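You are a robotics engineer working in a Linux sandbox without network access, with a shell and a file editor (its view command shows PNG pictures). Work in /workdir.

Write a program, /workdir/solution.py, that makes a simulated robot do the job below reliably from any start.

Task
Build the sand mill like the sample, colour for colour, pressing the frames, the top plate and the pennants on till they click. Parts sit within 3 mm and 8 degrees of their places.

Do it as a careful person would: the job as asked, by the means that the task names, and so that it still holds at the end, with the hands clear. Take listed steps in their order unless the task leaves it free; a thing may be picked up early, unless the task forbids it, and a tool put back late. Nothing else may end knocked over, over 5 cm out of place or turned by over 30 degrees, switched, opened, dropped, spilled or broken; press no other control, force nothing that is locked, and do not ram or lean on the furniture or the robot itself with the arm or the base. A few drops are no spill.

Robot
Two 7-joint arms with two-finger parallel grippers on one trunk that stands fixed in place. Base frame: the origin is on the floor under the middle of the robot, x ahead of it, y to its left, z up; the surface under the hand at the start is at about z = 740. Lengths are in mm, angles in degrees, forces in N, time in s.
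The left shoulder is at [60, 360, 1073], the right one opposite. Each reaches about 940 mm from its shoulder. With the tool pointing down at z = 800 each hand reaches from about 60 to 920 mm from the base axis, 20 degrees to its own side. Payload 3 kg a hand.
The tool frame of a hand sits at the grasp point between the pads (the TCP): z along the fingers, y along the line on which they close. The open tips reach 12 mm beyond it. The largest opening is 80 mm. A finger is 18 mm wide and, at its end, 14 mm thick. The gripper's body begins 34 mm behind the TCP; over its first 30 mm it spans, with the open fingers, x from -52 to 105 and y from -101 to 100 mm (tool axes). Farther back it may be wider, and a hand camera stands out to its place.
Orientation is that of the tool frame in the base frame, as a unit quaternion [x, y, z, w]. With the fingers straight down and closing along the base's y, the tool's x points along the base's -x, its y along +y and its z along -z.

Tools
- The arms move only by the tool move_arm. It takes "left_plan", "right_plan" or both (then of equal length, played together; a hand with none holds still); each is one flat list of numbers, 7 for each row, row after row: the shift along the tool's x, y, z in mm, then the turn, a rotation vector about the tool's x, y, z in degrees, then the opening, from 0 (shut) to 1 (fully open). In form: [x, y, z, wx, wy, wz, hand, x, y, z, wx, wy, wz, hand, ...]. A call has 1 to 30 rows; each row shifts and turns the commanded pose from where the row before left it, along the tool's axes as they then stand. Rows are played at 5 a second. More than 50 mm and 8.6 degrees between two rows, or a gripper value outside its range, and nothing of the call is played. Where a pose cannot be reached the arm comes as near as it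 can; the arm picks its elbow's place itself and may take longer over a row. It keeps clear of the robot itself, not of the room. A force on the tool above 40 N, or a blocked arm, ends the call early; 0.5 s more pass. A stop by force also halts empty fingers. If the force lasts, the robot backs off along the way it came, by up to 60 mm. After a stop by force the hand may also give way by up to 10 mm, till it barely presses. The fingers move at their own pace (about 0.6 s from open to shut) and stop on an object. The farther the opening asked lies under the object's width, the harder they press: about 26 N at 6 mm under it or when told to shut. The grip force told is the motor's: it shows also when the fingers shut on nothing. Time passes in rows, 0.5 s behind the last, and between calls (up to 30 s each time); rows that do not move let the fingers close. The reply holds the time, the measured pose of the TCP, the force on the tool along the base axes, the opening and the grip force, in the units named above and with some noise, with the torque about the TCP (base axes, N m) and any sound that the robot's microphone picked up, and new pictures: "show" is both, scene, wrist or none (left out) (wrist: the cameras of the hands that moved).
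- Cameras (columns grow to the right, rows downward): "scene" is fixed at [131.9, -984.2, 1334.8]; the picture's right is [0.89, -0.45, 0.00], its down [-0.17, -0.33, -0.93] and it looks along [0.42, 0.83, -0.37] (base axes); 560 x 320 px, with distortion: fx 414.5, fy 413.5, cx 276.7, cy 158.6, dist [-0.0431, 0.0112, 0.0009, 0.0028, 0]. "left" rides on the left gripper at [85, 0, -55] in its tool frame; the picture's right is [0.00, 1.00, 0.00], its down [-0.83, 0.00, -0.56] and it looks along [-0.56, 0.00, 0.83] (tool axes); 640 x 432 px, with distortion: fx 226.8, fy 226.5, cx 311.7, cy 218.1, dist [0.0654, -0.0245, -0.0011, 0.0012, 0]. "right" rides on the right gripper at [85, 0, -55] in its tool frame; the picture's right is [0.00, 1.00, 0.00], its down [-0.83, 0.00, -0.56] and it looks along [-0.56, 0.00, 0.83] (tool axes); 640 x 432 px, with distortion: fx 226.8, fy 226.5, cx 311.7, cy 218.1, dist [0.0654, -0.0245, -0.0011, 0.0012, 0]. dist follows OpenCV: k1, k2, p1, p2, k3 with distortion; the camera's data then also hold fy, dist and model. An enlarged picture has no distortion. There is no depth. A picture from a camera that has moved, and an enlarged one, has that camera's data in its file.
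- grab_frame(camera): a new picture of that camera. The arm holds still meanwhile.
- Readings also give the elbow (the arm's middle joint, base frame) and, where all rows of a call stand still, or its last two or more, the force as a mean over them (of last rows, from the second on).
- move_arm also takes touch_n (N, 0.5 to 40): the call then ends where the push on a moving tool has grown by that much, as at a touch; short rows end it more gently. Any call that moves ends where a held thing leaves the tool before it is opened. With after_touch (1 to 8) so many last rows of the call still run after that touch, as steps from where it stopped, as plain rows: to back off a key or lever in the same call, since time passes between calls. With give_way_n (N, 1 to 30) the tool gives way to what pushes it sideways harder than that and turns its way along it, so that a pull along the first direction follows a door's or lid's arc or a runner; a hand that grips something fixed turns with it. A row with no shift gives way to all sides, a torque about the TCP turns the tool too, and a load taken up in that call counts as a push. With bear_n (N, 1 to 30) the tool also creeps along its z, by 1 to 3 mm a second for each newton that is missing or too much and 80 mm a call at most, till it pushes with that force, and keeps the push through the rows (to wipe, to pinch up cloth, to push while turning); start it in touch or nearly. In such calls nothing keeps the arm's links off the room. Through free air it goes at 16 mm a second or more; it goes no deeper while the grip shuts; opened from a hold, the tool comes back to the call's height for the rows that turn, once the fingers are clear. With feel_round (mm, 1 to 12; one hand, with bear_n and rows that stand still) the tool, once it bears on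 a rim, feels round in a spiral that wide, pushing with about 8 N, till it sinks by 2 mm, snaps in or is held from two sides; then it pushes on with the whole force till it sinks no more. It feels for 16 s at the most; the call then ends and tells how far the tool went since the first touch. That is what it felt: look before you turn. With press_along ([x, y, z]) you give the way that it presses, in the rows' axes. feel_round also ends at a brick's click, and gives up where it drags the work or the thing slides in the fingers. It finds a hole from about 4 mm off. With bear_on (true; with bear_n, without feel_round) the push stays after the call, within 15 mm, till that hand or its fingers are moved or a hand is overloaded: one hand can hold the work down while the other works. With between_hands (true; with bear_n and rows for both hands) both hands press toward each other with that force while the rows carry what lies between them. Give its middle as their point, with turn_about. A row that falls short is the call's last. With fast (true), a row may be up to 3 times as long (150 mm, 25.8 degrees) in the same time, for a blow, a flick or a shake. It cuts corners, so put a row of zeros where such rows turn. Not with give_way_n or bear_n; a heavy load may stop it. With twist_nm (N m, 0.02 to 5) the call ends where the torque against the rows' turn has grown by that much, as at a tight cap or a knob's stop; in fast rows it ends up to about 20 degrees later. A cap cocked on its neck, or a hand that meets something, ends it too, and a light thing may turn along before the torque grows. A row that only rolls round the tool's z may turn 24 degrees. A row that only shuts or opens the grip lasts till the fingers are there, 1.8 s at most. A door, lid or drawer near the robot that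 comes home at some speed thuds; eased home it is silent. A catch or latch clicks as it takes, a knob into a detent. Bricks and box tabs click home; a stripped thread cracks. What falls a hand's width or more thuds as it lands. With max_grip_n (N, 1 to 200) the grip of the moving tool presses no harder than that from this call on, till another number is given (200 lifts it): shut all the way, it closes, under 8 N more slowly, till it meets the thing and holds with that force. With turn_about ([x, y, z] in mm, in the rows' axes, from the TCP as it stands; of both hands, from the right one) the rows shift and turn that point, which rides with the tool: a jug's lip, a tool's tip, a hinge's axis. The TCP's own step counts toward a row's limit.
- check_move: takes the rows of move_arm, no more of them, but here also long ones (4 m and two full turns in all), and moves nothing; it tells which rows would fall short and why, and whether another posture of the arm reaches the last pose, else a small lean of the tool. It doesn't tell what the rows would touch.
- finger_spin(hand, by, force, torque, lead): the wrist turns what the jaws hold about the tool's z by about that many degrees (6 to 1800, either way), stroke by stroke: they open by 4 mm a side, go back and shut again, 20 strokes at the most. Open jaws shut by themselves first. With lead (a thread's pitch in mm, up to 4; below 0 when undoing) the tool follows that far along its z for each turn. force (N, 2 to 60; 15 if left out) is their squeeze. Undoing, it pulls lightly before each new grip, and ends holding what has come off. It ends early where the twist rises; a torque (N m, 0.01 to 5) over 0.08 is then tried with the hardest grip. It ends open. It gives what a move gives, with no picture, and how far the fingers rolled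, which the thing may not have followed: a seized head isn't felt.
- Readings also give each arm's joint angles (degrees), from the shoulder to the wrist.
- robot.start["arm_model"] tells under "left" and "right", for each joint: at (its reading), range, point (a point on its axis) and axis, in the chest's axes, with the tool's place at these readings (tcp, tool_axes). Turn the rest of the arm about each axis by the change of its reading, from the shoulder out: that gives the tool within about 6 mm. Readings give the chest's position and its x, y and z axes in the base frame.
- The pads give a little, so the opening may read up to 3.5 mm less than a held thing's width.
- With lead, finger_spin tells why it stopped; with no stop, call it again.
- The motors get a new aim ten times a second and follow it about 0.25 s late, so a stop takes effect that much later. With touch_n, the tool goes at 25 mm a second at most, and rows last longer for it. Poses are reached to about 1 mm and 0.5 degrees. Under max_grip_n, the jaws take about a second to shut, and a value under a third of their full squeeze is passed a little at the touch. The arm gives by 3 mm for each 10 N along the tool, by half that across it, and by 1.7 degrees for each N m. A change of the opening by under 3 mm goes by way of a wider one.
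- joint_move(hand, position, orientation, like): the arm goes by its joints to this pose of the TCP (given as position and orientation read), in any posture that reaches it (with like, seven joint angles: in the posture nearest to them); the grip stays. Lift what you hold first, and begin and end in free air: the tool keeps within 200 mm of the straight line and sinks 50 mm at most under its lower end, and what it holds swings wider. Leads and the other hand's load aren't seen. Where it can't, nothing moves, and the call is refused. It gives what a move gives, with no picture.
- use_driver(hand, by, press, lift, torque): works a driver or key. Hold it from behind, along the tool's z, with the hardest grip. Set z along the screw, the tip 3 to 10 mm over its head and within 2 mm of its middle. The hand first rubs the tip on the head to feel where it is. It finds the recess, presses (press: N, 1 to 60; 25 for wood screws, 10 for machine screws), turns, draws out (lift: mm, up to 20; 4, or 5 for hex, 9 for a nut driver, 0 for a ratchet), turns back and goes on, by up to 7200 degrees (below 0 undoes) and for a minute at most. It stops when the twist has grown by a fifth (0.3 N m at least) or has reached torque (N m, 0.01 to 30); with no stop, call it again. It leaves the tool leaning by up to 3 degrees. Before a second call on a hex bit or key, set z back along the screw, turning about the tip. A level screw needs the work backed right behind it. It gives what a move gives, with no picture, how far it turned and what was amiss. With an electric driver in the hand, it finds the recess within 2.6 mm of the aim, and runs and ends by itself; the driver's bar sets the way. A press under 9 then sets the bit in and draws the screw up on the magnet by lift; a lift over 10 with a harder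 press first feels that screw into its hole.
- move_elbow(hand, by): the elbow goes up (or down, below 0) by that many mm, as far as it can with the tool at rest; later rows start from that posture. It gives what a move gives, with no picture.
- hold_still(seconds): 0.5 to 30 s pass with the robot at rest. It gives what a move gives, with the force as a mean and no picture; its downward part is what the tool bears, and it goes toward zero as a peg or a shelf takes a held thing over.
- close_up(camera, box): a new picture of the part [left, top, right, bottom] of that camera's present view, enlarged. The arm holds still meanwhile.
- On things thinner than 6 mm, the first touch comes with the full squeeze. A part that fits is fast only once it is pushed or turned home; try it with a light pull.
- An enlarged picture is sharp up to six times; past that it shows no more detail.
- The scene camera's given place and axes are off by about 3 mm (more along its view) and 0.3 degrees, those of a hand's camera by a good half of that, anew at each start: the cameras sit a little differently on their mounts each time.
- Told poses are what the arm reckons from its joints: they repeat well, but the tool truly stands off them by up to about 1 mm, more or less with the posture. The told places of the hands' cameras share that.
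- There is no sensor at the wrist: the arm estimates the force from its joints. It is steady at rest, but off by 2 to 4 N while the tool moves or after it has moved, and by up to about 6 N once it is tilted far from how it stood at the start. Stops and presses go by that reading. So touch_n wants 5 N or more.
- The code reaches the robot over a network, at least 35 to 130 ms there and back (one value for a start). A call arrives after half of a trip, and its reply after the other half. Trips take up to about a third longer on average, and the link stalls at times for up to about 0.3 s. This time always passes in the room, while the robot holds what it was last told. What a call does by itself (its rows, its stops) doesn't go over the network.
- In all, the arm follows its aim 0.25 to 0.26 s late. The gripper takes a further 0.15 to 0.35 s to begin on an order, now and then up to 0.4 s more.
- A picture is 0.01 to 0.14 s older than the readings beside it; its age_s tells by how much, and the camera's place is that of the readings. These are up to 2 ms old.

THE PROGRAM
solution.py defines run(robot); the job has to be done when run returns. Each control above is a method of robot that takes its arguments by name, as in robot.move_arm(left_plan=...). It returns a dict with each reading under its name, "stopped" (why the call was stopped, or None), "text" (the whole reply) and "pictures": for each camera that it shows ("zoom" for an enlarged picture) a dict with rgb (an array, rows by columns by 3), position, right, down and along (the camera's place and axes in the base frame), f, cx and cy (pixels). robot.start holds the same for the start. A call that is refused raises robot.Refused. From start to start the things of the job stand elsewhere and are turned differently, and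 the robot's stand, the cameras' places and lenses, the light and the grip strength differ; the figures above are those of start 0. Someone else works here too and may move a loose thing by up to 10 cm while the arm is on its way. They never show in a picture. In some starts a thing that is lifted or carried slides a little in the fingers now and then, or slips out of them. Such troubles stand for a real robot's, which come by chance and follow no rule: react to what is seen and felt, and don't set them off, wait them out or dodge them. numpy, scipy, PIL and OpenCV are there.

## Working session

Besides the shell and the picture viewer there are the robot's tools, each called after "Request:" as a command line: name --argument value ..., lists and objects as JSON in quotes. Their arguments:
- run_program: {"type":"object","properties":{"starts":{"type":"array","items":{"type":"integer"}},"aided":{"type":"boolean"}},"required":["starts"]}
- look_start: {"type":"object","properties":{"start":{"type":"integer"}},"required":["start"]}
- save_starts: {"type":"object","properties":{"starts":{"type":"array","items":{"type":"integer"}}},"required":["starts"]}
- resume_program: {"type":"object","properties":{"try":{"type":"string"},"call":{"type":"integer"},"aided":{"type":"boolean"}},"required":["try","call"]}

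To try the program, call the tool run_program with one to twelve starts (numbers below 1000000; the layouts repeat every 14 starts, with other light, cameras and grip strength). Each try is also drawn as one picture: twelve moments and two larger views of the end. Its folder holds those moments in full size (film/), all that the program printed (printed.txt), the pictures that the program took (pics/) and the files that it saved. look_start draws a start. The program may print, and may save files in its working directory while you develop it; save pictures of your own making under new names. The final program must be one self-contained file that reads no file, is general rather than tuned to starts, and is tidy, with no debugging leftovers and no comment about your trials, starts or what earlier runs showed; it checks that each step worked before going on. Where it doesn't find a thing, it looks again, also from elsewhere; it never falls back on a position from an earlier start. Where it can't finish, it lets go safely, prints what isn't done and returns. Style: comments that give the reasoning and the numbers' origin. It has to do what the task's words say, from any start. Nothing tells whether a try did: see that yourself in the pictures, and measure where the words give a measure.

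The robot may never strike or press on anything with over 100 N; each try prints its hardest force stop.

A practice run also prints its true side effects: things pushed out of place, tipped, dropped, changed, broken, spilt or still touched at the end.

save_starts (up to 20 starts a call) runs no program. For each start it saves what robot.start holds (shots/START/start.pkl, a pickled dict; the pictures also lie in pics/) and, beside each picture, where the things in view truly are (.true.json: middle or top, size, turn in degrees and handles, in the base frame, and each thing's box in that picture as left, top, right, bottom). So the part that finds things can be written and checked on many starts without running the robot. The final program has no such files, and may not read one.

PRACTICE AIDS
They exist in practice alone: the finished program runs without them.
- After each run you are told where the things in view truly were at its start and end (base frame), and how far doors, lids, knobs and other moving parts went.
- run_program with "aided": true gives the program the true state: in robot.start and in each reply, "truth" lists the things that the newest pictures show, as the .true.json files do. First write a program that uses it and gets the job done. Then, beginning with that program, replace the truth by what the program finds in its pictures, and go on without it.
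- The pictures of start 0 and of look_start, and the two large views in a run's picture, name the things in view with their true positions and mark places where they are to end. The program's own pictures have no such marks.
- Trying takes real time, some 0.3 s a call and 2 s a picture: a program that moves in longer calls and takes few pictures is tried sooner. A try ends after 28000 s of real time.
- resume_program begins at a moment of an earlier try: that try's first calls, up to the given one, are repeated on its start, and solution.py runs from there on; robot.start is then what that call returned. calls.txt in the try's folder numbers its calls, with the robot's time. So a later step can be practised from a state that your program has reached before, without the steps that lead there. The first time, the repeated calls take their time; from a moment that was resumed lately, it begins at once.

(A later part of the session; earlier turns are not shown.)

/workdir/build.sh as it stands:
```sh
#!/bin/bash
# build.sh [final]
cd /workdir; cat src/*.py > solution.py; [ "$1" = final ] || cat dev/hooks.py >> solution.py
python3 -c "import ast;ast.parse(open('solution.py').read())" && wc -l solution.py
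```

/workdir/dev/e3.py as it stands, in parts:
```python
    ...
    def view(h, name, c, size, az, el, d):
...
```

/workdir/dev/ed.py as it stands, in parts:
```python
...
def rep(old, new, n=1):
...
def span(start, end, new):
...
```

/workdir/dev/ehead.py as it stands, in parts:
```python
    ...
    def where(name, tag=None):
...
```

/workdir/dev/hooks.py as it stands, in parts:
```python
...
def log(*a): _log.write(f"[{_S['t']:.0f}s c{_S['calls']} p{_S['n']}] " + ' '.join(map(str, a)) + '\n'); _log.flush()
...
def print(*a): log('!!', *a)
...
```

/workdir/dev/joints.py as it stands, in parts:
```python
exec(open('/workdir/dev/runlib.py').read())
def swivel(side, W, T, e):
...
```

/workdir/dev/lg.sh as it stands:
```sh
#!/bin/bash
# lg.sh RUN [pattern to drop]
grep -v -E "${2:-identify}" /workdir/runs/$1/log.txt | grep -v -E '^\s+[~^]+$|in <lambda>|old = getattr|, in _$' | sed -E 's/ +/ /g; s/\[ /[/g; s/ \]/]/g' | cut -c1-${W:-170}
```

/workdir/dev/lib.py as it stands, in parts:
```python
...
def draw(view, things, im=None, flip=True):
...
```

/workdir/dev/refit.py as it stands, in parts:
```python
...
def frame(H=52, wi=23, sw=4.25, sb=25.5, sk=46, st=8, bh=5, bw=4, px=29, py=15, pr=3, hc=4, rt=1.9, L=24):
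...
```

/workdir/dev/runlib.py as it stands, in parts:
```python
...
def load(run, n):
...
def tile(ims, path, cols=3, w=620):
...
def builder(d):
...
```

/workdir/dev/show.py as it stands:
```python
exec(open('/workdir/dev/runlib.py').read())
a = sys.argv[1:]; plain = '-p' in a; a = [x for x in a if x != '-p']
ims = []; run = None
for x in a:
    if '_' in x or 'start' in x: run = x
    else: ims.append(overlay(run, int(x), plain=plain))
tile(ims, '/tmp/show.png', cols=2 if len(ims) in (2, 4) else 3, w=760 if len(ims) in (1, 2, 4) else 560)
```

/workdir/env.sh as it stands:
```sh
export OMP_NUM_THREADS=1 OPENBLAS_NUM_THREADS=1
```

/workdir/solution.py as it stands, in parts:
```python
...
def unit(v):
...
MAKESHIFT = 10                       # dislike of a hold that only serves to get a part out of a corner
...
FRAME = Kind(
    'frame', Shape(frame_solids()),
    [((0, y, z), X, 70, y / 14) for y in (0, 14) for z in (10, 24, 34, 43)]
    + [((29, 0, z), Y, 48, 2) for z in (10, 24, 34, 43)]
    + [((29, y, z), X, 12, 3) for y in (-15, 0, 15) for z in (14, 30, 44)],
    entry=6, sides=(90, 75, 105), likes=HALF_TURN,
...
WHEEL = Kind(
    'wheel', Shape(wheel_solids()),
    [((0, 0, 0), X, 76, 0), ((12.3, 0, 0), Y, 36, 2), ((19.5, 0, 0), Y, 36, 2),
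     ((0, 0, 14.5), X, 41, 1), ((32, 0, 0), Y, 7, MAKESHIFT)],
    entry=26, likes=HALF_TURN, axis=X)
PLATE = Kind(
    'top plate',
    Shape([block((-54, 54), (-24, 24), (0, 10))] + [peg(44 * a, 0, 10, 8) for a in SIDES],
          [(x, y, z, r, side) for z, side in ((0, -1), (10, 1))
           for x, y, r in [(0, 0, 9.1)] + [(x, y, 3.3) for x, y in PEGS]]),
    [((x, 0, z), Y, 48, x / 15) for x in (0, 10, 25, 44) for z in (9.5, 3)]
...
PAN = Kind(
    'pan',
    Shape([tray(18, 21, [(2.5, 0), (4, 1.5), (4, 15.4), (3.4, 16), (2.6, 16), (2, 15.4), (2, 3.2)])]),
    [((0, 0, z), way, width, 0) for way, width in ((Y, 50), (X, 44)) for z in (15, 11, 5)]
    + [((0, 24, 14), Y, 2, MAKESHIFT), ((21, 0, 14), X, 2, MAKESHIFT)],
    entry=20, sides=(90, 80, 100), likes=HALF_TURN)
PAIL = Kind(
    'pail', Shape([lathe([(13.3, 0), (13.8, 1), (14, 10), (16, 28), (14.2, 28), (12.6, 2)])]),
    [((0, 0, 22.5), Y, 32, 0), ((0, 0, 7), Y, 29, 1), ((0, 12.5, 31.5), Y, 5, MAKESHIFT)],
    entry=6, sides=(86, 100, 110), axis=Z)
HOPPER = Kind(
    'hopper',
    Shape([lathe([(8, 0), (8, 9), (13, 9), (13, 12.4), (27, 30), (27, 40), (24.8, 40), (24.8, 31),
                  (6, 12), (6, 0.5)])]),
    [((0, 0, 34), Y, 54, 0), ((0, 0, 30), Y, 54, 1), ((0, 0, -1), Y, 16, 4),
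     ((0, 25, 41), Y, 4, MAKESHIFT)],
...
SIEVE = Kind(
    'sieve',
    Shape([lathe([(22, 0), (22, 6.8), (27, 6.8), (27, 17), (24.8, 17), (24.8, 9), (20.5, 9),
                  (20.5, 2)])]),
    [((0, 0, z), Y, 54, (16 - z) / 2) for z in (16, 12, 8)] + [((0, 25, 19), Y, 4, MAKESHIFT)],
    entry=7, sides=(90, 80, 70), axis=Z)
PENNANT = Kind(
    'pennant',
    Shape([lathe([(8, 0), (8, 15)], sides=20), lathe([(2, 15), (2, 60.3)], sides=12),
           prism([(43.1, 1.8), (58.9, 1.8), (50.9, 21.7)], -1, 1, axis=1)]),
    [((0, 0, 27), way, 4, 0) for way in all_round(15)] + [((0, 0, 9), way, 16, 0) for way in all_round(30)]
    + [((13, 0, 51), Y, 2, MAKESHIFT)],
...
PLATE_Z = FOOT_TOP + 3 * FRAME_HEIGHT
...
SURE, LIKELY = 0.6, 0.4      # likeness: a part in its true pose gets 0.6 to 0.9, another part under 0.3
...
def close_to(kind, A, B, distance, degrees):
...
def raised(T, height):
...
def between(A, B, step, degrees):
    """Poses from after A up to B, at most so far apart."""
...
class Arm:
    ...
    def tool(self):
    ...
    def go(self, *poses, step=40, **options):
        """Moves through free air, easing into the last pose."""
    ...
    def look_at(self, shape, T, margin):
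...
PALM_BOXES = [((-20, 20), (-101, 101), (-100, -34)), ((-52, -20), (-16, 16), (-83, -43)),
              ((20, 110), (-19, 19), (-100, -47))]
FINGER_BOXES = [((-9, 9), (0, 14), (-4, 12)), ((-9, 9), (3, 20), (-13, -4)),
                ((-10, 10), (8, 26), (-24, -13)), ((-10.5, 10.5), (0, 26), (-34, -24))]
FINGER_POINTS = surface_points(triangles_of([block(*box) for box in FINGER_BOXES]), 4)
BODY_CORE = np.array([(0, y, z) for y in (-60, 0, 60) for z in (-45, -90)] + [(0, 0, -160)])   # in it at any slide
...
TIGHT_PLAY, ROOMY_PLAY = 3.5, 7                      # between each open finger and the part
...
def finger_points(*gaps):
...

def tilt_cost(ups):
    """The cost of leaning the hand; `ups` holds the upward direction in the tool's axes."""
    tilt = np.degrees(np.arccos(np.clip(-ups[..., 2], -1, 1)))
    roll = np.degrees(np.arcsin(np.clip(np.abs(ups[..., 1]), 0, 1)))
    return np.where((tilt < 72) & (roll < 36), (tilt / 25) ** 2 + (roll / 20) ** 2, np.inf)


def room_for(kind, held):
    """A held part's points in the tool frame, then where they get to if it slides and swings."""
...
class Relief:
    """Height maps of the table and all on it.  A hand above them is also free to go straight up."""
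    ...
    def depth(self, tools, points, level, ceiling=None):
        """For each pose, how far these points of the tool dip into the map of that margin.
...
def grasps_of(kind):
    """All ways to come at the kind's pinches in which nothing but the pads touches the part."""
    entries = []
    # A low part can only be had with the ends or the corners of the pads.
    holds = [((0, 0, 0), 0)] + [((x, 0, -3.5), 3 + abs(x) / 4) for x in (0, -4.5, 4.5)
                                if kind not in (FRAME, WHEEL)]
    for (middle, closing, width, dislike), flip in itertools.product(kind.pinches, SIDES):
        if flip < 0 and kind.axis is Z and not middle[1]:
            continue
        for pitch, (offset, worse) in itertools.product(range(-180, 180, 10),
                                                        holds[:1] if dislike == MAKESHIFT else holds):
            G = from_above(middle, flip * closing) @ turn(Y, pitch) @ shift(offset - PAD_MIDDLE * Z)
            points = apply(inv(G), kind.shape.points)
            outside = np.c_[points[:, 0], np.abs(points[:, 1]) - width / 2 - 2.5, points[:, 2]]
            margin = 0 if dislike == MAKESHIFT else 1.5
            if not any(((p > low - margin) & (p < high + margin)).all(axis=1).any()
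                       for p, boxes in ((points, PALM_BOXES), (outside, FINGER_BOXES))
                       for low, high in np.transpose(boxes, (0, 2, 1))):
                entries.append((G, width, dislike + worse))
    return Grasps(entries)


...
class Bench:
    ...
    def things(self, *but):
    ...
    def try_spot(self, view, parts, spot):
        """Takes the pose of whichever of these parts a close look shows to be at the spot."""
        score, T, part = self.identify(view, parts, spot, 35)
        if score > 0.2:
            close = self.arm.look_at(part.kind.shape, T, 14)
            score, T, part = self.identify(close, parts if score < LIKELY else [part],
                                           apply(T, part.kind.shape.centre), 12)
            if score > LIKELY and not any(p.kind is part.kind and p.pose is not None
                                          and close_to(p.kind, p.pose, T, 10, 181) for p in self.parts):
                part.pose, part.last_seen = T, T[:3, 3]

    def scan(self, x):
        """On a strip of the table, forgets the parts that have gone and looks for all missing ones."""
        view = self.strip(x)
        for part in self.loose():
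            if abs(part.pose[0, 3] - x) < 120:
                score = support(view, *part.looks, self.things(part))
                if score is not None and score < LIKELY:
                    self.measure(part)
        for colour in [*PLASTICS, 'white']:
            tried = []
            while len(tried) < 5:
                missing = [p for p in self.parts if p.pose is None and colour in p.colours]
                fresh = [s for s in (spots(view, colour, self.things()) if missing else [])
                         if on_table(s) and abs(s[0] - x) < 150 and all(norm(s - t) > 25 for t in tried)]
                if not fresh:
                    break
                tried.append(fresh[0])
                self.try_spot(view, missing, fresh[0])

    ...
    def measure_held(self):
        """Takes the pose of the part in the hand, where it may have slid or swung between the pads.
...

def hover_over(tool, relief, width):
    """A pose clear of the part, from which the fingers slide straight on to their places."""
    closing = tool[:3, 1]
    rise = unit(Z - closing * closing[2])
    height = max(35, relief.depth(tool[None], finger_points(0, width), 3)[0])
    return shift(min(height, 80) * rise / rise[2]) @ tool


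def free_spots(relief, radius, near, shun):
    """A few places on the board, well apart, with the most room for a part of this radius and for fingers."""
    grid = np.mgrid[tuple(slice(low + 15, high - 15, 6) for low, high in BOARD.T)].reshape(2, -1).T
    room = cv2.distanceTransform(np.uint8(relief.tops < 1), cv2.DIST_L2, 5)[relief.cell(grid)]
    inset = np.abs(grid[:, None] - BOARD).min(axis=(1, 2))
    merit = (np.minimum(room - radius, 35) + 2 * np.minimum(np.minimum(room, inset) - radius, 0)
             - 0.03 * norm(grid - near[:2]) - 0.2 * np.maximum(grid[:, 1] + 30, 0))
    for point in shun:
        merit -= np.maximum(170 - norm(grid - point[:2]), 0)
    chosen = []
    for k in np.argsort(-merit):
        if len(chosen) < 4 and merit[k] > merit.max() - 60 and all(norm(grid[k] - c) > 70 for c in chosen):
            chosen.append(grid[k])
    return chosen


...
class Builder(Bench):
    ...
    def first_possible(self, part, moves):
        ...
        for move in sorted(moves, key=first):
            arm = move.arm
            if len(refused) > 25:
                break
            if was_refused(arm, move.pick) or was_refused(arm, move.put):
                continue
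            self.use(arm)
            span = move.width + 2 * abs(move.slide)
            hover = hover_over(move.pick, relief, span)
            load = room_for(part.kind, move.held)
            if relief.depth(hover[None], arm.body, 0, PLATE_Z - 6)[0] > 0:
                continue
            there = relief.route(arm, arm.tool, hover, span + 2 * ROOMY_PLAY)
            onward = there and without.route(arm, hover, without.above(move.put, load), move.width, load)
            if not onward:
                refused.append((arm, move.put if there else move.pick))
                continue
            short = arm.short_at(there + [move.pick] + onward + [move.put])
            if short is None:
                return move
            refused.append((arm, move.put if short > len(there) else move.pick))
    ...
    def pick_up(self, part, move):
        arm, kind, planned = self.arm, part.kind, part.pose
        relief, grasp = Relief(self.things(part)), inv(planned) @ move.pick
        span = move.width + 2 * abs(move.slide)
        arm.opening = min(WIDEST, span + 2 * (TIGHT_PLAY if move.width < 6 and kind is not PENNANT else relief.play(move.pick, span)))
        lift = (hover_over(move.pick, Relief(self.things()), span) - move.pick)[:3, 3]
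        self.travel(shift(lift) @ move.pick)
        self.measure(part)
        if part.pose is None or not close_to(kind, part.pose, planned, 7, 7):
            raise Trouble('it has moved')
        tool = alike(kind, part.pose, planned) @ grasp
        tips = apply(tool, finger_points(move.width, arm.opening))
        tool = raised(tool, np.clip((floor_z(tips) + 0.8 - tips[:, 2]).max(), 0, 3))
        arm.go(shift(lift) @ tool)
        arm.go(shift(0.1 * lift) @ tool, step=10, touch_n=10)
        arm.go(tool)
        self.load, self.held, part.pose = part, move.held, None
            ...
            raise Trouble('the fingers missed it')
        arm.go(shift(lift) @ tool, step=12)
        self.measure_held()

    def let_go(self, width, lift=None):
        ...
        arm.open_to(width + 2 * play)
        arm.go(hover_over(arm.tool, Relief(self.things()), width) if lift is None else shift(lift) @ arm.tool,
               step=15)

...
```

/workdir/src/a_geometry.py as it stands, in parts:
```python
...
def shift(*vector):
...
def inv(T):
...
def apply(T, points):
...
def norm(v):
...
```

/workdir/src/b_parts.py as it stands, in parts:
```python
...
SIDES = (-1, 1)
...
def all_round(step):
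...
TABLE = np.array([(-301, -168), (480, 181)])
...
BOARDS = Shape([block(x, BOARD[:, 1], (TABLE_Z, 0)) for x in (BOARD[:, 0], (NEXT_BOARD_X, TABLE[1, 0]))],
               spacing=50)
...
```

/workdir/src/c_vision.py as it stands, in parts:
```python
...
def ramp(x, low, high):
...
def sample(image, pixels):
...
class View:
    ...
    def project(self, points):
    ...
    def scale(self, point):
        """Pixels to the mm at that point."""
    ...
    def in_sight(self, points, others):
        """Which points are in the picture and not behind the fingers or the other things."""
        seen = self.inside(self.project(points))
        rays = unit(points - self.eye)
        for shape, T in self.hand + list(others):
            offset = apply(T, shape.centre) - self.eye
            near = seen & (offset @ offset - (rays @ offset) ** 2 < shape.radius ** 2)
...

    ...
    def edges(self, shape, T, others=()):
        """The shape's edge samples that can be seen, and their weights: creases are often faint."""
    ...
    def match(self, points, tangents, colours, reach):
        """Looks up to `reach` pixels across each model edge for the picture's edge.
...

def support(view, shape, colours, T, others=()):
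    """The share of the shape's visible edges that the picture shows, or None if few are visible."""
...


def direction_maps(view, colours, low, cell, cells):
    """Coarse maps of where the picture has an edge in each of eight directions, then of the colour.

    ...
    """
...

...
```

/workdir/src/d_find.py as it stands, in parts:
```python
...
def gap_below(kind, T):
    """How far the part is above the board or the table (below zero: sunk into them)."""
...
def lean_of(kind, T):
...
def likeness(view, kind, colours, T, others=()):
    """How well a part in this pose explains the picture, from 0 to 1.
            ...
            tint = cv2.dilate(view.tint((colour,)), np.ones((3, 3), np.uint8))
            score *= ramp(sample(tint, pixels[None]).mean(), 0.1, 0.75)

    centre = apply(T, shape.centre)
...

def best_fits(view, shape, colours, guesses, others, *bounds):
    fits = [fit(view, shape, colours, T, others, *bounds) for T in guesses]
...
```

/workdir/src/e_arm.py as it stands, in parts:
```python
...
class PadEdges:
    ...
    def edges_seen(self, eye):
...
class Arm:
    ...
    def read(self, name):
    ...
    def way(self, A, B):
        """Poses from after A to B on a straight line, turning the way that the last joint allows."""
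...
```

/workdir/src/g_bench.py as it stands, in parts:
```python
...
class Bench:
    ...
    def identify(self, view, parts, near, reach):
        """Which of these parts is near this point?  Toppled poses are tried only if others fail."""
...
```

```bash
cd /workdir && . ./env.sh; grep -E "white pan" runs/026_start7/log.txt | grep identify | sed -E 's/ +/ /g' | awk '$0 ~ / 0\.[3-9][0-9] \[/' | cut -c1-130 | head -20; grep -E "pennant" runs/026_start12/log.txt | grep -E "identify|measure" | sed -E 's/ +/ /g' | cut -c1-140 | head; python3 dev/show.py 026_start7 24 40 45 026_start12 27 26 25
```

```text
[13s c24 p20] identify [ 93. 104. 15.] 35 -> white pan 0.56 [87.2 89.9 16.9] y178.6 t43.6 err[-155.2 228.7 18.7] 5.1s
[13s c25 p21] identify [87. 95. 23.] 12 -> white pan 0.44 [77.5 88.5 16.1] y104.2 t39.0 err[-164.7 226.7 18.3] 2.5s
[40s c29 p24] identify [78. 94. 22.] 15 -> white pan 0.51 [73.1 92. 16.7] y-176.9 t44.5 err[-169.2 230.8 18.4] 3.0s
[68s c41 p32] identify [73. 98. 22.] 15 -> white pan 0.44 [79.2 87. 18. ] y64.2 t39.5 err[-163.3 225.3 20.2] 2.6s
[87s c51 p36] identify [73. 95. 24.] 15 -> white pan 0.36 [79. 84.6 19.1] y140.1 t41.4 err[-163.8 223.1 21.1] 1.8s
[87s c51 p36] identify [ 94. 101. 15.] 35 -> white pan 0.51 [86.7 89.8 16.3] y-4.9 t44.0 err[-155.6 228.6 18.1] 4.0s
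[87s c52 p37] identify [87. 95. 22.] 12 -> white pan 0.38 [80.3 85.5 18.2] y61.9 t39.6 err[-162.3 223.8 20.4] 2.9s
[87s c52 p37] identify [ 0. -171. 15.] 35 -> white pan 0.87 [ 32.7 -170.5 19.6] y-166.7 t97.1 err[-209.5 -45.2 14.6] 3.6s
[87s c53 p38] identify [ 33. -178. 19.] 12 -> white pan 0.65 [ 38. -170.1 15.6] y-149.7 t96.9 err[-204.2 -44.8 10.7] 1.8s
[126s c66 p42] identify [ 135. -170. 15.] 35 -> white pan 0.88 [ 120.6 -170. 21. ] y-3.6 t96.9 err[-121.6 -44.7 16. ] 3.1s
[126s c67 p43] identify [ 121. -178. 20.] 12 -> white pan 0.64 [ 117.1 -184.5 10.8] y68.3 t83.0 err[-125.3 -43.4 7.7] 1.9s
[158s c80 p48] identify [ 240. -143. 15.] 35 -> white pan 0.67 [ 244.8 -131.4 -1.9] y102.0 t22.2 err[ 1.5 -1. 1.5] 0.7s
[158s c81 p49] identify [ 244. -134. 5.] 12 -> white pan 0.63 [ 243. -131.1 -3.4] y101.4 t19.8 err[ 0.8 -0.6 0.2] 0.8s
[15s c19 p15] identify [109. 4. 15.] 35 -> red pennant 0.61 [ 98.3 -11.1 0. ] y-104.0 t0.2 err[ 0.7 -0.4 0.2] 0.8s
[15s c20 p16] identify [ 97. -18. 30.] 12 -> red pennant 0.81 [ 98. -10.8 0.1] y-103.1 t0.1 err[ 0.4 -0.2 0.3] 0.8s
[15s c25 p21] identify [92. 97. 15.] 35 -> red pennant 0.25 [ 59.8 130. -4.4] y-102.7 t44.4 err[-45.1 161.8 -8.6] 4.3s
[15s c26 p22] identify [ 51. 145. 21.] 12 -> red pennant 0.24 [ 58.5 169.4 47.1] y-100.3 t163.2 err[-36.6 188.7 -13.8] 2.3s
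[15s c26 p22] identify [ -58. -171. 15.] 35 -> red pennant 0.04 [ -83.5 -176.8 -11.9] y165.9 t0.1 err[-186.1 -157.9 -11.8] 3.6s
[15s c26 p22] identify [ 3. -171. 15.] 35 -> red pennant 0.04 [ 0.8 -134.8 -11.9] y-104.3 t0.1 err[ -97. -124.2 -11.7] 3.8s
[49s c31 p26] identify [-283. -168. 15.] 35 -> red pennant 0.04 [-325.8 -132.8 -11.8] y-80.3 t0.3 err[-420.7 -122.4 -11.7] 3.4s
[49s c31 p26] identify [-161. -171. 15.] 35 -> red pennant 0.04 [-167.3 -174.3 -12. ] y177.3 t0.0 err[-270.2 -156.7 -11.8] 3.8s
[49s c31 p26] identify [-284. -120. 15.] 35 -> red pennant 0.04 [-265.6 -111.4 0.1] y-84.1 t0.1 err[-360.9 -100.9 0.3] 3.6s
[49s c31 p26] identify [-291. 28. 15.] 35 -> red pennant 0.04 [-264.6 -8.5 -0.1] y-88.8 t0.1 err[-360.5 1.8 0. ] 3.3s
```

View /tmp/show.png

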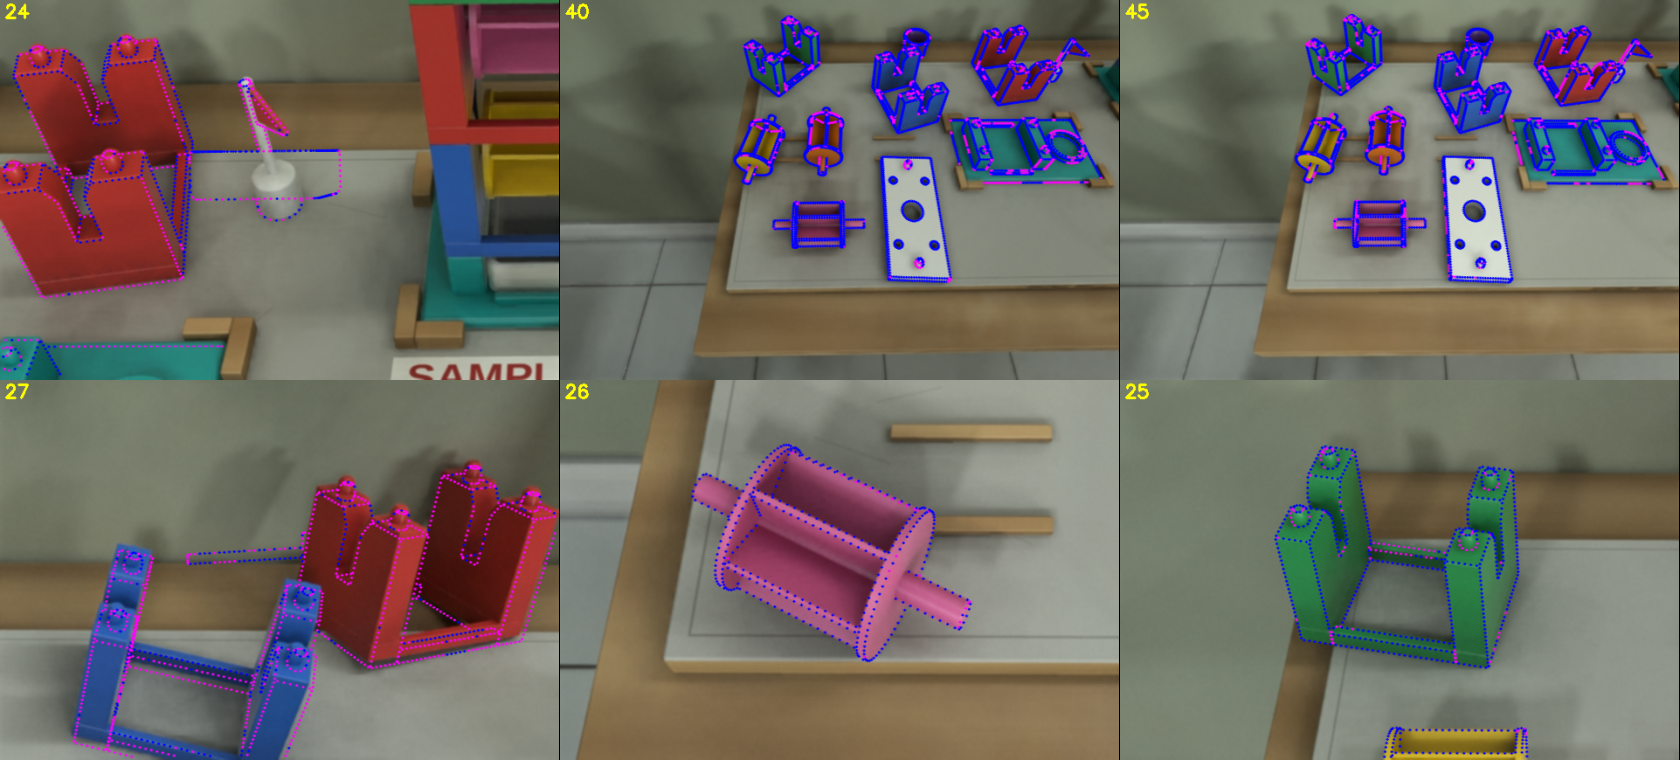

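```bash
cd /workdir && . ./env.sh; cat > dev/mkset.py <<'E'
exec(open('/workdir/dev/runlib.py').read())
import multiprocessing as mp
def job(a):
    run, n, near, reach, name = a
    v, d = load(run, n); b = builder(d)
    cands = [p for p in b.parts if str(p) == name]
    part = min(cands, key=lambda p: 20 if p.pose is None else norm(apply(p.pose, p.kind.shape.centre) - near))
    s, T, _ = b.identify(v, [part], near, reach)
    if T is None: return None
    tr = [apply(inv(d['work']), t['centre']) for t in d['truth'] if t['name'].startswith(part.colours[-1]) and t['name'].endswith(part.kind.name)]
    err = min([norm(apply(T, part.kind.shape.centre) - c) for c in tr] + [999])
    return dict(run=run, n=n, k=b.parts.index(part), T=T, s=s, err=err, name=name)
jobs = []
for f in sorted(sum([glob.glob(f'/workdir/runs/{a}*/log.txt') for a in sys.argv[1:]], [])):
    for l in open(f):
        m = re.match(r'\[\d+s c\d+ p(\d+)\]\s+identify \[(.*?)\] (\d+) -> (.*?) (-?\d\.\d\d)', l)
        if m and int(m[3]) < 20 and m[4] != 'None' and float(m[5]) > 0.22 and ('pan' in m[4] or 'penn' in m[4] or 'plate' in m[4] or float(m[5]) < 0.68):
            jobs.append((os.path.dirname(f), int(m[1]), np.array(m[2].split(), float), int(m[3]), m[4]))
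print(len(jobs))
with mp.Pool(2) as P: out = [r for r in P.map(job, jobs) if r]
pickle.dump(out, open('/workdir/dev/set.pkl', 'wb'))
E
time python3 dev/mkset.py 021 023 026; cat > dev/evset.py <<'E'
exec(open('/workdir/dev/runlib.py').read())
import scipy.linalg as sl
rows = []
for r in pickle.load(open('/workdir/dev/set.pkl', 'rb')):
    v, d = load(r['run'], r['n']); p = d['parts'][1 + r['k']]; o = d['things'](p); T = r['T']; sh = p.kind.shape
    i, w = v.edges(sh, T, o)
    if w.sum() < 25: continue
    ii, c = sh.edges_seen(apply(inv(T), v.eye)); full = (sh.length[ii] * np.where(c, 1, .5)).sum()
    slack = max(1.3, 0.5 * v.scale(apply(T, sh.centre)))
    n, off, st = v.match(apply(T, sh.edge[i]), sh.tangent[i] @ T[:3, :3].T, p.colours, 2 * slack)
    q = ramp(st, 0.1, 0.45) * np.exp(-(off / slack) ** 4)
    worst = sl.eigh((n.T * w * q) @ n, (n.T * w) @ n + 1e-3 * np.eye(2))[0][0]
    rows.append((r['err'] < 9, likeness(v, p.kind, p.colours, T, o), np.average(q, weights=w), worst, w.sum() / full, gap_below(p.kind, T), lean_of(p.kind, T), r['err'], r['name'], r['run'][-11:], r['n']))
for lab in (False, True):
    R = sorted([r for r in rows if r[0] == lab], key=lambda r: r[1] * (-1 if not lab else 1)); print(lab, len(R))
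    for r in R[:16] + ([] if not lab else sorted(R[16:], key=lambda r: r[3])[:6] + sorted(R[16:], key=lambda r: r[4])[:4]): print('  like %.2f sup %.2f worst %.2f vis %.2f gap %.0f lean %.0f err %.0f' % r[1:8], *r[8:])
E
python3 dev/evset.py
```

```text
117
False 18
  like 0.94 sup 0.94 worst 0.69 vis 0.56 gap -2 lean 90 err 283 red pennant 026_start14 21
  like 0.74 sup 0.74 worst 0.57 vis 0.10 gap -4 lean 46 err 172 red pennant 026_start12 22
  like 0.69 sup 0.69 worst 0.64 vis 1.00 gap 0 lean 83 err 128 white pan /026_start7 43
  like 0.64 sup 0.64 worst 0.36 vis 1.00 gap 0 lean 83 err 212 white pan /026_start7 38
  like 0.63 sup 0.67 worst 0.08 vis 0.69 gap 0 lean 102 err 254 red pennant /023_start5 23
  like 0.56 sup 0.72 worst 0.20 vis 0.48 gap -0 lean 44 err 221 red pennant /023_start5 26
  like 0.50 sup 0.69 worst 0.50 vis 0.97 gap -0 lean 136 err 276 white pan /026_start7 32
  like 0.48 sup 0.53 worst 0.18 vis 1.00 gap 37 lean 121 err 194 red pennant /026_start5 23
  like 0.45 sup 0.59 worst 0.45 vis 0.63 gap 0 lean 110 err 224 red pennant 026_start12 27
  like 0.44 sup 0.61 worst 0.32 vis 1.00 gap -0 lean 135 err 283 white pan /026_start7 24
  like 0.44 sup 0.60 worst 0.53 vis 1.00 gap -0 lean 136 err 275 white pan /026_start7 21
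  like 0.41 sup 0.56 worst 0.33 vis 1.00 gap 3 lean 136 err 280 white pan /026_start7 36
  like 0.34 sup 0.38 worst 0.25 vis 0.87 gap 1 lean 43 err 255 red pennant 026_start13 22
  like 0.34 sup 0.39 worst 0.21 vis 1.00 gap 1 lean 115 err 188 red pennant /021_start8 22
  like 0.32 sup 0.48 worst 0.30 vis 0.94 gap -1 lean 41 err 278 white pan /026_start7 37
  like 0.31 sup 0.40 worst 0.24 vis 0.88 gap 2 lean 109 err 233 red pennant /021_start8 27
True 99
  like 0.38 sup 0.95 worst 0.89 vis 1.00 gap -0 lean 0 err 2 red pennant /026_start6 64
  like 0.38 sup 0.54 worst 0.49 vis 1.00 gap 0 lean 64 err 2 red frame /026_start9 15
  like 0.43 sup 0.68 worst 0.64 vis 1.00 gap 0 lean 0 err 2 purple pail 021_start11 36
  like 0.44 sup 0.66 worst 0.64 vis 1.00 gap 0 lean 0 err 3 purple pail /023_start5 45
  like 0.48 sup 0.66 worst 0.62 vis 1.00 gap 0 lean 0 err 2 purple pail /026_start7 19
  like 0.48 sup 0.94 worst 0.82 vis 1.00 gap 0 lean 0 err 1 red pennant /026_start6 61
  like 0.49 sup 0.69 worst 0.62 vis 0.89 gap 0 lean 0 err 4 purple pail /023_start5 19
  like 0.56 sup 0.75 worst 0.69 vis 0.90 gap 0 lean 0 err 4 purple pail /026_start5 20
  like 0.57 sup 0.75 worst 0.67 vis 1.00 gap 0 lean 0 err 2 purple pail /026_start9 20
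  like 0.58 sup 0.81 worst 0.66 vis 1.00 gap -0 lean 0 err 2 white pan /023_start5 21
  like 0.60 sup 0.85 worst 0.72 vis 1.00 gap -0 lean 0 err 1 white pan 021_start10 22
  like 0.60 sup 0.79 worst 0.74 vis 1.00 gap 0 lean 0 err 2 purple pail 026_start13 19
  like 0.60 sup 0.86 worst 0.77 vis 1.00 gap -0 lean 0 err 1 white pan /026_start6 23
  like 0.60 sup 0.86 worst 0.81 vis 1.00 gap -0 lean 0 err 0 white pan 026_start12 21
  like 0.61 sup 0.85 worst 0.75 vis 1.00 gap -0 lean 0 err 2 white pan /026_start5 22
  like 0.61 sup 0.92 worst 0.89 vis 1.00 gap 0 lean 22 err 0 white pan /023_start3 20
  like 0.62 sup 0.84 worst 0.67 vis 1.00 gap -0 lean 0 err 2 white pan /023_start4 19
  like 0.62 sup 0.73 worst 0.68 vis 1.00 gap 0 lean 28 err 1 purple pail /023_start0 17
  like 0.62 sup 0.74 worst 0.69 vis 1.00 gap 0 lean 28 err 1 purple pail 026_start14 18
  like 0.65 sup 0.72 worst 0.72 vis 1.00 gap -1 lean 5 err 2 green frame 021_start11 29
  like 0.62 sup 0.78 worst 0.72 vis 1.00 gap 0 lean 0 err 1 purple pail 021_start10 20
  like 0.62 sup 0.79 worst 0.74 vis 1.00 gap 0 lean 0 err 0 purple pail 026_start12 19
  like 0.62 sup 0.82 worst 0.75 vis 1.00 gap -0 lean 0 err 1 orange wheel /021_start8 16
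  like 0.62 sup 0.78 worst 0.72 vis 1.00 gap 0 lean 0 err 1 purple pail 021_start10 20
  like 0.62 sup 0.79 worst 0.75 vis 1.00 gap 0 lean 0 err 1 purple pail /023_start2 18
  like 0.62 sup 0.74 worst 0.69 vis 1.00 gap 0 lean 28 err 1 purple pail 026_start14 18
real	1m17.488s
user	2m26.777s
sys	0m0.985s
```

```bash
cd /workdir && . ./env.sh; cat > dev/showset.py <<'E'
exec(open('/workdir/dev/runlib.py').read())
ims = []
for a in sys.argv[1:]:
    run, n = a.split(':')
    r = [r for r in pickle.load(open('/workdir/dev/set.pkl', 'rb')) if r['run'].endswith(run) and r['n'] == int(n)][0]
    v, d = load(r['run'], r['n']); p = d['parts'][1 + r['k']]
    im = draw(v, [(p.kind.shape, p.colours, r['T'], d['things'](p))]); cv2.putText(im, a, (5, 30), 0, 1, (0, 255, 255), 2); ims.append(im)
tile(ims, '/tmp/show.png', cols=4, w=400)
E
python3 dev/showset.py 026_start14:21 026_start7:43 023_start5:23 026_start5:23 026_start6:64 026_start9:15 026_start7:19 023_start5:21
```

```text
(no output)
```

View /tmp/show.png

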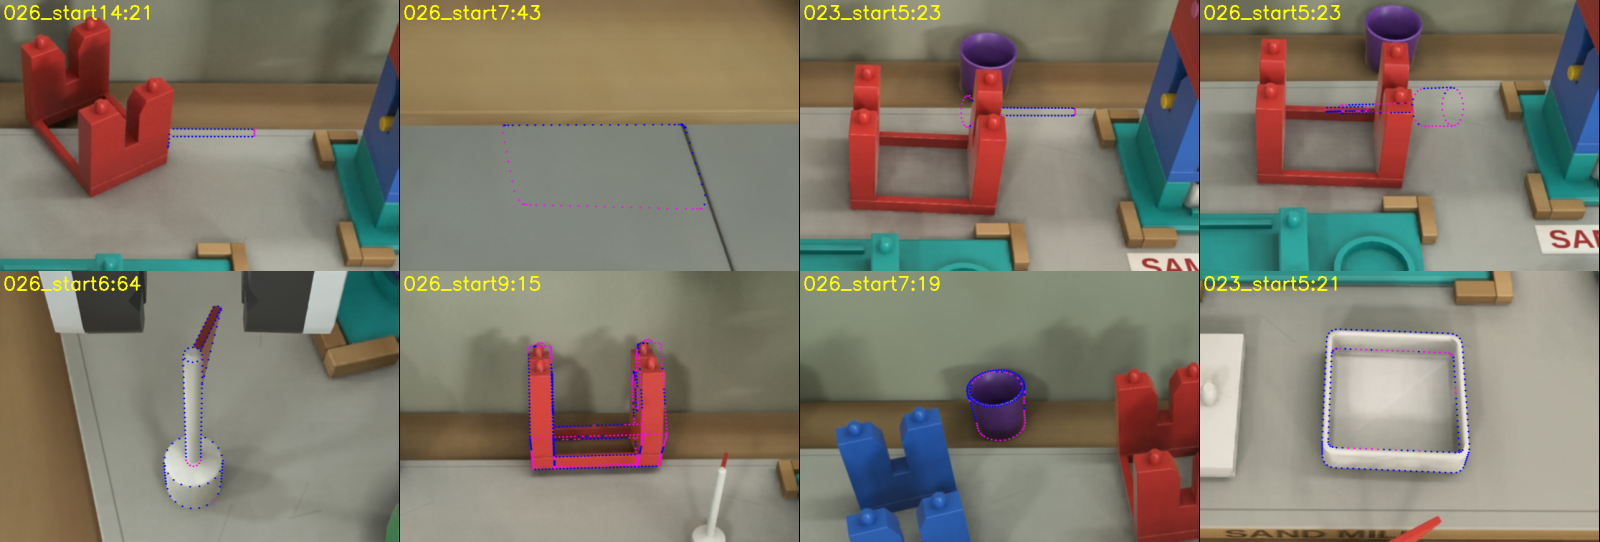

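```bash
cd /workdir && . ./env.sh; python3 - <<'E'
exec(open('dev/ed.py').read())
span("def support(", "def direction_maps(", '''def edges_shown(view, shape, colours, T, index):
    """How clearly the picture shows each of these edge samples, from 0 to 1."""
    slack = max(1.3, 0.5 * view.scale(apply(T, shape.centre)))
    _, offset, strength = view.match(apply(T, shape.edge[index]), shape.tangent[index] @ T[:3, :3].T,
                                     colours, 2 * slack)
    return ramp(strength, 0.1, 0.45) * np.exp(-(offset / slack) ** 4)


def support(view, shape, colours, T, others=()):
    """The share of the shape's visible edges that the picture shows, or None if few are visible."""
    index, weight = view.edges(shape, T, others)
    if weight.sum() < 25:
        return None
    return float(np.average(edges_shown(view, shape, colours, T, index), weights=weight))


''')
rep("""        for shape, T in self.hand + list(others):
            offset""", """        board = [(BOARDS, shift(0, 0, -2.5))] * bool(np.any(points[:, 2] < -2.5))
        for shape, T in self.hand + list(others) + board:
            offset""")
rep("not behind the fingers or the other things", "not behind the fingers, the other things or the board")
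rep("""            score *= ramp(sample(tint, pixels[None]).mean(), 0.1, 0.75)
""", """            score *= ramp(sample(tint, pixels[None]).mean(), 0.1, 0.4 if k else 0.75)   # a flag often glares
        else:
            score *= 0.3
""")
rep("def best_fits(", '''def plain_to_see(view, kind, colours, T, others):
    """Whether a newly found part shows all round.  The straight edges of the board can pass for one
    or two sides of a white part, but not for all of it."""
    shape = kind.shape
    index, weight = view.edges(shape, T, others)
    if weight.sum() < 0.6 * view.edges(shape, T)[1].sum() or apply(T, shape.centre)[1] < TABLE[0, 1]:
        return False
    shown, pixels = edges_shown(view, shape, colours, T, index), view.project(apply(T, shape.edge[index]))
    thirds = [np.argsort(side * pixels @ way[:2])[:len(index) // 3] for way in all_round(45) for side in SIDES]
    return min(np.average(shown[k], weights=weight[k]) for k in thirds)


def best_fits(''')
E
./build.sh; cat > dev/evset.py <<'E'
exec(open('/workdir/dev/runlib.py').read())
rows = []
for r in pickle.load(open('/workdir/dev/set.pkl', 'rb')):
    v, d = load(r['run'], r['n']); p = d['parts'][1 + r['k']]; o = d['things'](p); T = r['T']
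    rows.append((r['err'] < 9, likeness(v, p.kind, p.colours, T, o), plain_to_see(v, p.kind, p.colours, T, o), r['name'], r['run'][-11:], r['n']))
for lab in (False, True):
    R = sorted([r for r in rows if r[0] == lab], key=lambda r: r[1] * (-1 if not lab else 1)); print(lab, len(R))
    for r in R[:12 - 6 * lab] + ([] if not lab else sorted(R[6:], key=lambda r: r[2])[:8]): print('  like %.2f plain %.2f' % r[1:3], *r[3:])
E
python3 dev/evset.py
```

```text
2223 solution.py
False 18
  like 0.69 plain 0.00 white pan /026_start7 43
  like 0.64 plain 0.00 white pan /026_start7 38
  like 0.56 plain 0.00 red pennant /023_start5 26
  like 0.50 plain 0.40 white pan /026_start7 32
  like 0.48 plain 0.29 red pennant /026_start5 23
  like 0.44 plain 0.28 white pan /026_start7 24
  like 0.44 plain 0.29 white pan /026_start7 21
  like 0.41 plain 0.18 white pan /026_start7 36
  like 0.34 plain 0.15 red pennant 026_start13 22
  like 0.34 plain 0.08 red pennant /021_start8 22
  like 0.32 plain 0.12 white pan /026_start7 37
  like 0.31 plain 0.00 red pennant /021_start8 27
True 99
  like 0.37 plain 0.25 red frame /026_start9 15
  like 0.48 plain 0.41 purple pail /026_start7 19
  like 0.48 plain 0.51 purple pail /023_start5 45
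  like 0.49 plain 0.52 purple pail /023_start5 19
  like 0.50 plain 0.48 purple pail 021_start11 36
  like 0.56 plain 0.59 purple pail /026_start5 20
  like 0.57 plain 0.53 purple pail /026_start9 20
  like 0.60 plain 0.57 purple pail 026_start13 19
  like 0.58 plain 0.57 white pan /023_start5 21
  like 0.62 plain 0.61 purple pail 026_start14 18
  like 0.62 plain 0.62 purple pail 026_start12 19
  like 0.62 plain 0.62 purple pail /023_start0 17
  like 0.62 plain 0.66 purple pail 021_start10 20
  like 0.75 plain 0.68 red pennant /026_start7 16
```

```bash
cd /workdir && . ./env.sh; python3 - <<'E'
exec(open('dev/ed.py').read())
span("def plain_to_see(", "def best_fits(", '''def shows_all_round(view, shape, colours, T, others):
    """The straight edges of the board can pass for a side or two of a white part, but not for all."""
    index, weight = view.edges(shape, T, others)
    if weight.sum() < 0.6 * view.edges(shape, T)[1].sum():
        return False
    shown, pixels = edges_shown(view, shape, colours, T, index), view.project(apply(T, shape.edge[index]))
    thirds = [np.argsort(side * pixels @ way[:2])[:len(index) // 3] for way in all_round(45) for side in SIDES]
    return all(np.average(shown[k], weights=weight[k]) > 0.45 for k in thirds)


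''')
span("        if score > 0.2:\n", "    def scan(", '''        if score < 0.2:
            return
        close = self.arm.look_at(part.kind.shape, T, 14)
        score, T, part = self.identify(close, parts if score < SURE else [part], apply(T, part.kind.shape.centre), 12)
        if score < LIKELY or apply(T, part.kind.shape.centre)[1] < TABLE[0, 1]:
            return
        known = any(p.kind is part.kind and p.pose is not None and close_to(p.kind, p.pose, T, 10, 181)
                    for p in self.parts)
        if not known and ('white' not in part.colours
                          or shows_all_round(close, part.kind.shape, part.colours, T, self.things(part))):
            part.pose, part.last_seen = T, T[:3, 3]

''')
# the fingers' way to the part
rep("""FINGER_POINTS = surface""", """FINGER_LANE = ((-9, 9), (2, 14), (-34, 12))          # what a fingertip sweeps on its way in
FINGER_POINTS = surface""")
rep("def tilt_cost(ups):", '''def touched(points, gap, margin, finger_boxes=FINGER_BOXES):
    """Whether the hand comes within the margin of any of these points in its tool frame."""
    outside = np.c_[points[:, 0], np.abs(points[:, 1]) - gap / 2, points[:, 2]]
    return any(((p > low - margin) & (p < high + margin)).all(axis=1).any()
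               for p, boxes in ((points, PALM_BOXES), (outside, finger_boxes))
               for low, high in np.transpose(boxes, (0, 2, 1)))


def tilt_cost(ups):''')
span("            points = apply(inv(G), kind.shape.points)", "                entries.append((G", '''            if not touched(apply(inv(G), kind.shape.points), width + 5, 0 if dislike == MAKESHIFT else 1.5,
                           [*FINGER_BOXES, FINGER_LANE]):
''')
span("def hover_over(", "def free_spots(", '''def hover_over(tool, relief, width, shape, T):
    """A pose clear of the part in pose T, from which the fingers slide straight on to their places:
    from above, or along their own length where the part overhangs them."""
    closing, points = tool[:3, 1], apply(inv(tool) @ T, shape.points)
    rise = unit(Z - closing * closing[2])
    if any(touched(points - h * rise @ tool[:3, :3], width + 2 * TIGHT_PLAY, 0) for h in range(12, 50, 4)):
        rise = -tool[:3, 2]
    height = np.clip(relief.depth(tool[None], finger_points(0, width), 3)[0], 35, 80)
    return shift(min(height / rise[2], 80) * rise) @ tool


''')
rep("""            hover = hover_over(move.pick, relief, span)
            load = room_for(part.kind, move.held)
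            if relief.depth(hover[None], arm.body, 0, PLATE_Z - 6)[0] > 0:
                continue
""", """            hover = hover_over(move.pick, relief, span, *part.thing)
            away = hover_over(move.put, relief, move.width, part.kind.shape, move.put @ move.held)
            load = room_for(part.kind, move.held)
            close_by = np.array(between(move.pick, hover, 15, 8) + between(move.put, away, 15, 8))
            if without.depth(close_by, arm.body, 0, PLATE_Z - 6).max() > 0:
                continue
""")
rep("lift = (hover_over(move.pick, Relief(self.things()), span) - move.pick)[:3, 3]", "lift = (hover_over(move.pick, Relief(self.things()), span, *part.thing) - move.pick)[:3, 3]")
rep("""        arm.go(shift(lift) @ tool, step=12)
        self.measure_held()""", """        arm.go(raised(tool, 10), shift(lift) @ tool, step=12)        # first off any peg that it stands on
        self.measure_held()""")
rep("""        arm.go(hover_over(arm.tool, Relief(self.things()), width) if lift is None else shift(lift) @ arm.tool,
               step=15)""", """        arm.go(shift(lift) @ arm.tool if lift is not None
               else hover_over(arm.tool, Relief(self.things()), width, *part.thing), step=15)""")
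E
git show HEAD:solution.py >/dev/null 2>&1 || true; cat > /tmp/t.py <<'E'
exec(open('/workdir/dev/runlib.py').read())
for lane in (((0,0),(0,0),(0,0)), FINGER_LANE):
    FINGER_LANE=lane; grasps_of.cache_clear()
    print([(k.name,len(grasps_of(k).tools)) for k in (FRAME,WHEEL,PLATE,PAN,PAIL,HOPPER,SIEVE,PENNANT)])
E
./build.sh; python3 /tmp/t.py; W=170 dev/lg.sh 023_start3 'identify|short at' | grep -A7 "MOVE orange"; grep close_up runs/023_start3/calls.txt | sed -n '81,86p'
```

```text
2235 solution.py
[('frame', 763), ('wheel', 220), ('top plate', 1462), ('pan', 1744), ('pail', 308), ('hopper', 345), ('sieve', 438), ('pennant', 2334)]
[('frame', 763), ('wheel', 220), ('top plate', 1462), ('pan', 1744), ('pail', 308), ('hopper', 345), ('sieve', 438), ('pennant', 2324)]
[409s c327 p81] MOVE orange wheel seat left cost 6.1 w36 s0 [-140. 2. 21.] yaw-0 pitch0 roll0 -> [-34. 1. 160.] yaw-0 pitch-0 roll0
[415s c329 p82] measure orange wheel [-129.4 2.3 17.7] y-179.9 t1.9 moved[-1.6 0.2 -0.2] s0.80 err[-0.9 0.3 -0.3]
[422s c335 p83] held d [0.2 -0.2 -0.5] [-0. 0.6 0.6] gap 34.8 s0.83 err[-1. -0.1 -0.9]
[425s c337 p84] held d [0. -0. 0.] [0. 0. 0.1] gap 34.8 s0.84 err[-0.4 -0.1 -0.5]
[425s c338 p85] base green frame [-20.8 0.6 126.8] y-0.2 t0.0 d [0.7 -0.1 -0.3] s0.86 err[0.7 -0.4 -1.2]
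[441s c355 p85] lower True off [0.8 0.2 0.8] F [-0.5 0.5 1.2] calls 17
[444s c359 p86] check orange wheel [1.2 0.1 0.7] [-0. 2.3 -0.1] s0.83
[444s c360 p86] MOVE white top plate seat left cost 7.4 w48 s0 [-110. -85. 12.] yaw-0 pitch0 roll-0 -> [-46. 1. 192.] yaw-0 pitch-0 roll0
314 398.4 s close_up
329 414.7 s close_up
335 421.7 s close_up
337 425.2 s close_up
338 425.5 s close_up
359 444.5 s close_up
```

```bash
cd /workdir && ls && wc -l src/*.py dev/hooks.py && cat build.sh && cat env.sh && ls tries 2>/dev/null | tail -20
```

```text
build.sh
dev
env.sh
pics
runs
shots
solution.py
src
start0
   231 src/a_geometry.py
   143 src/b_parts.py
   229 src/c_vision.py
   190 src/d_find.py
   256 src/e_arm.py
   287 src/f_plan.py
   289 src/g_bench.py
   516 src/h_job.py
    94 dev/hooks.py
  2235 total
#!/bin/bash
# build.sh [final]
cd /workdir; cat src/*.py > solution.py; [ "$1" = final ] || cat dev/hooks.py >> solution.py
python3 -c "import ast;ast.parse(open('solution.py').read())" && wc -l solution.py
export OMP_NUM_THREADS=1 OPENBLAS_NUM_THREADS=1
```

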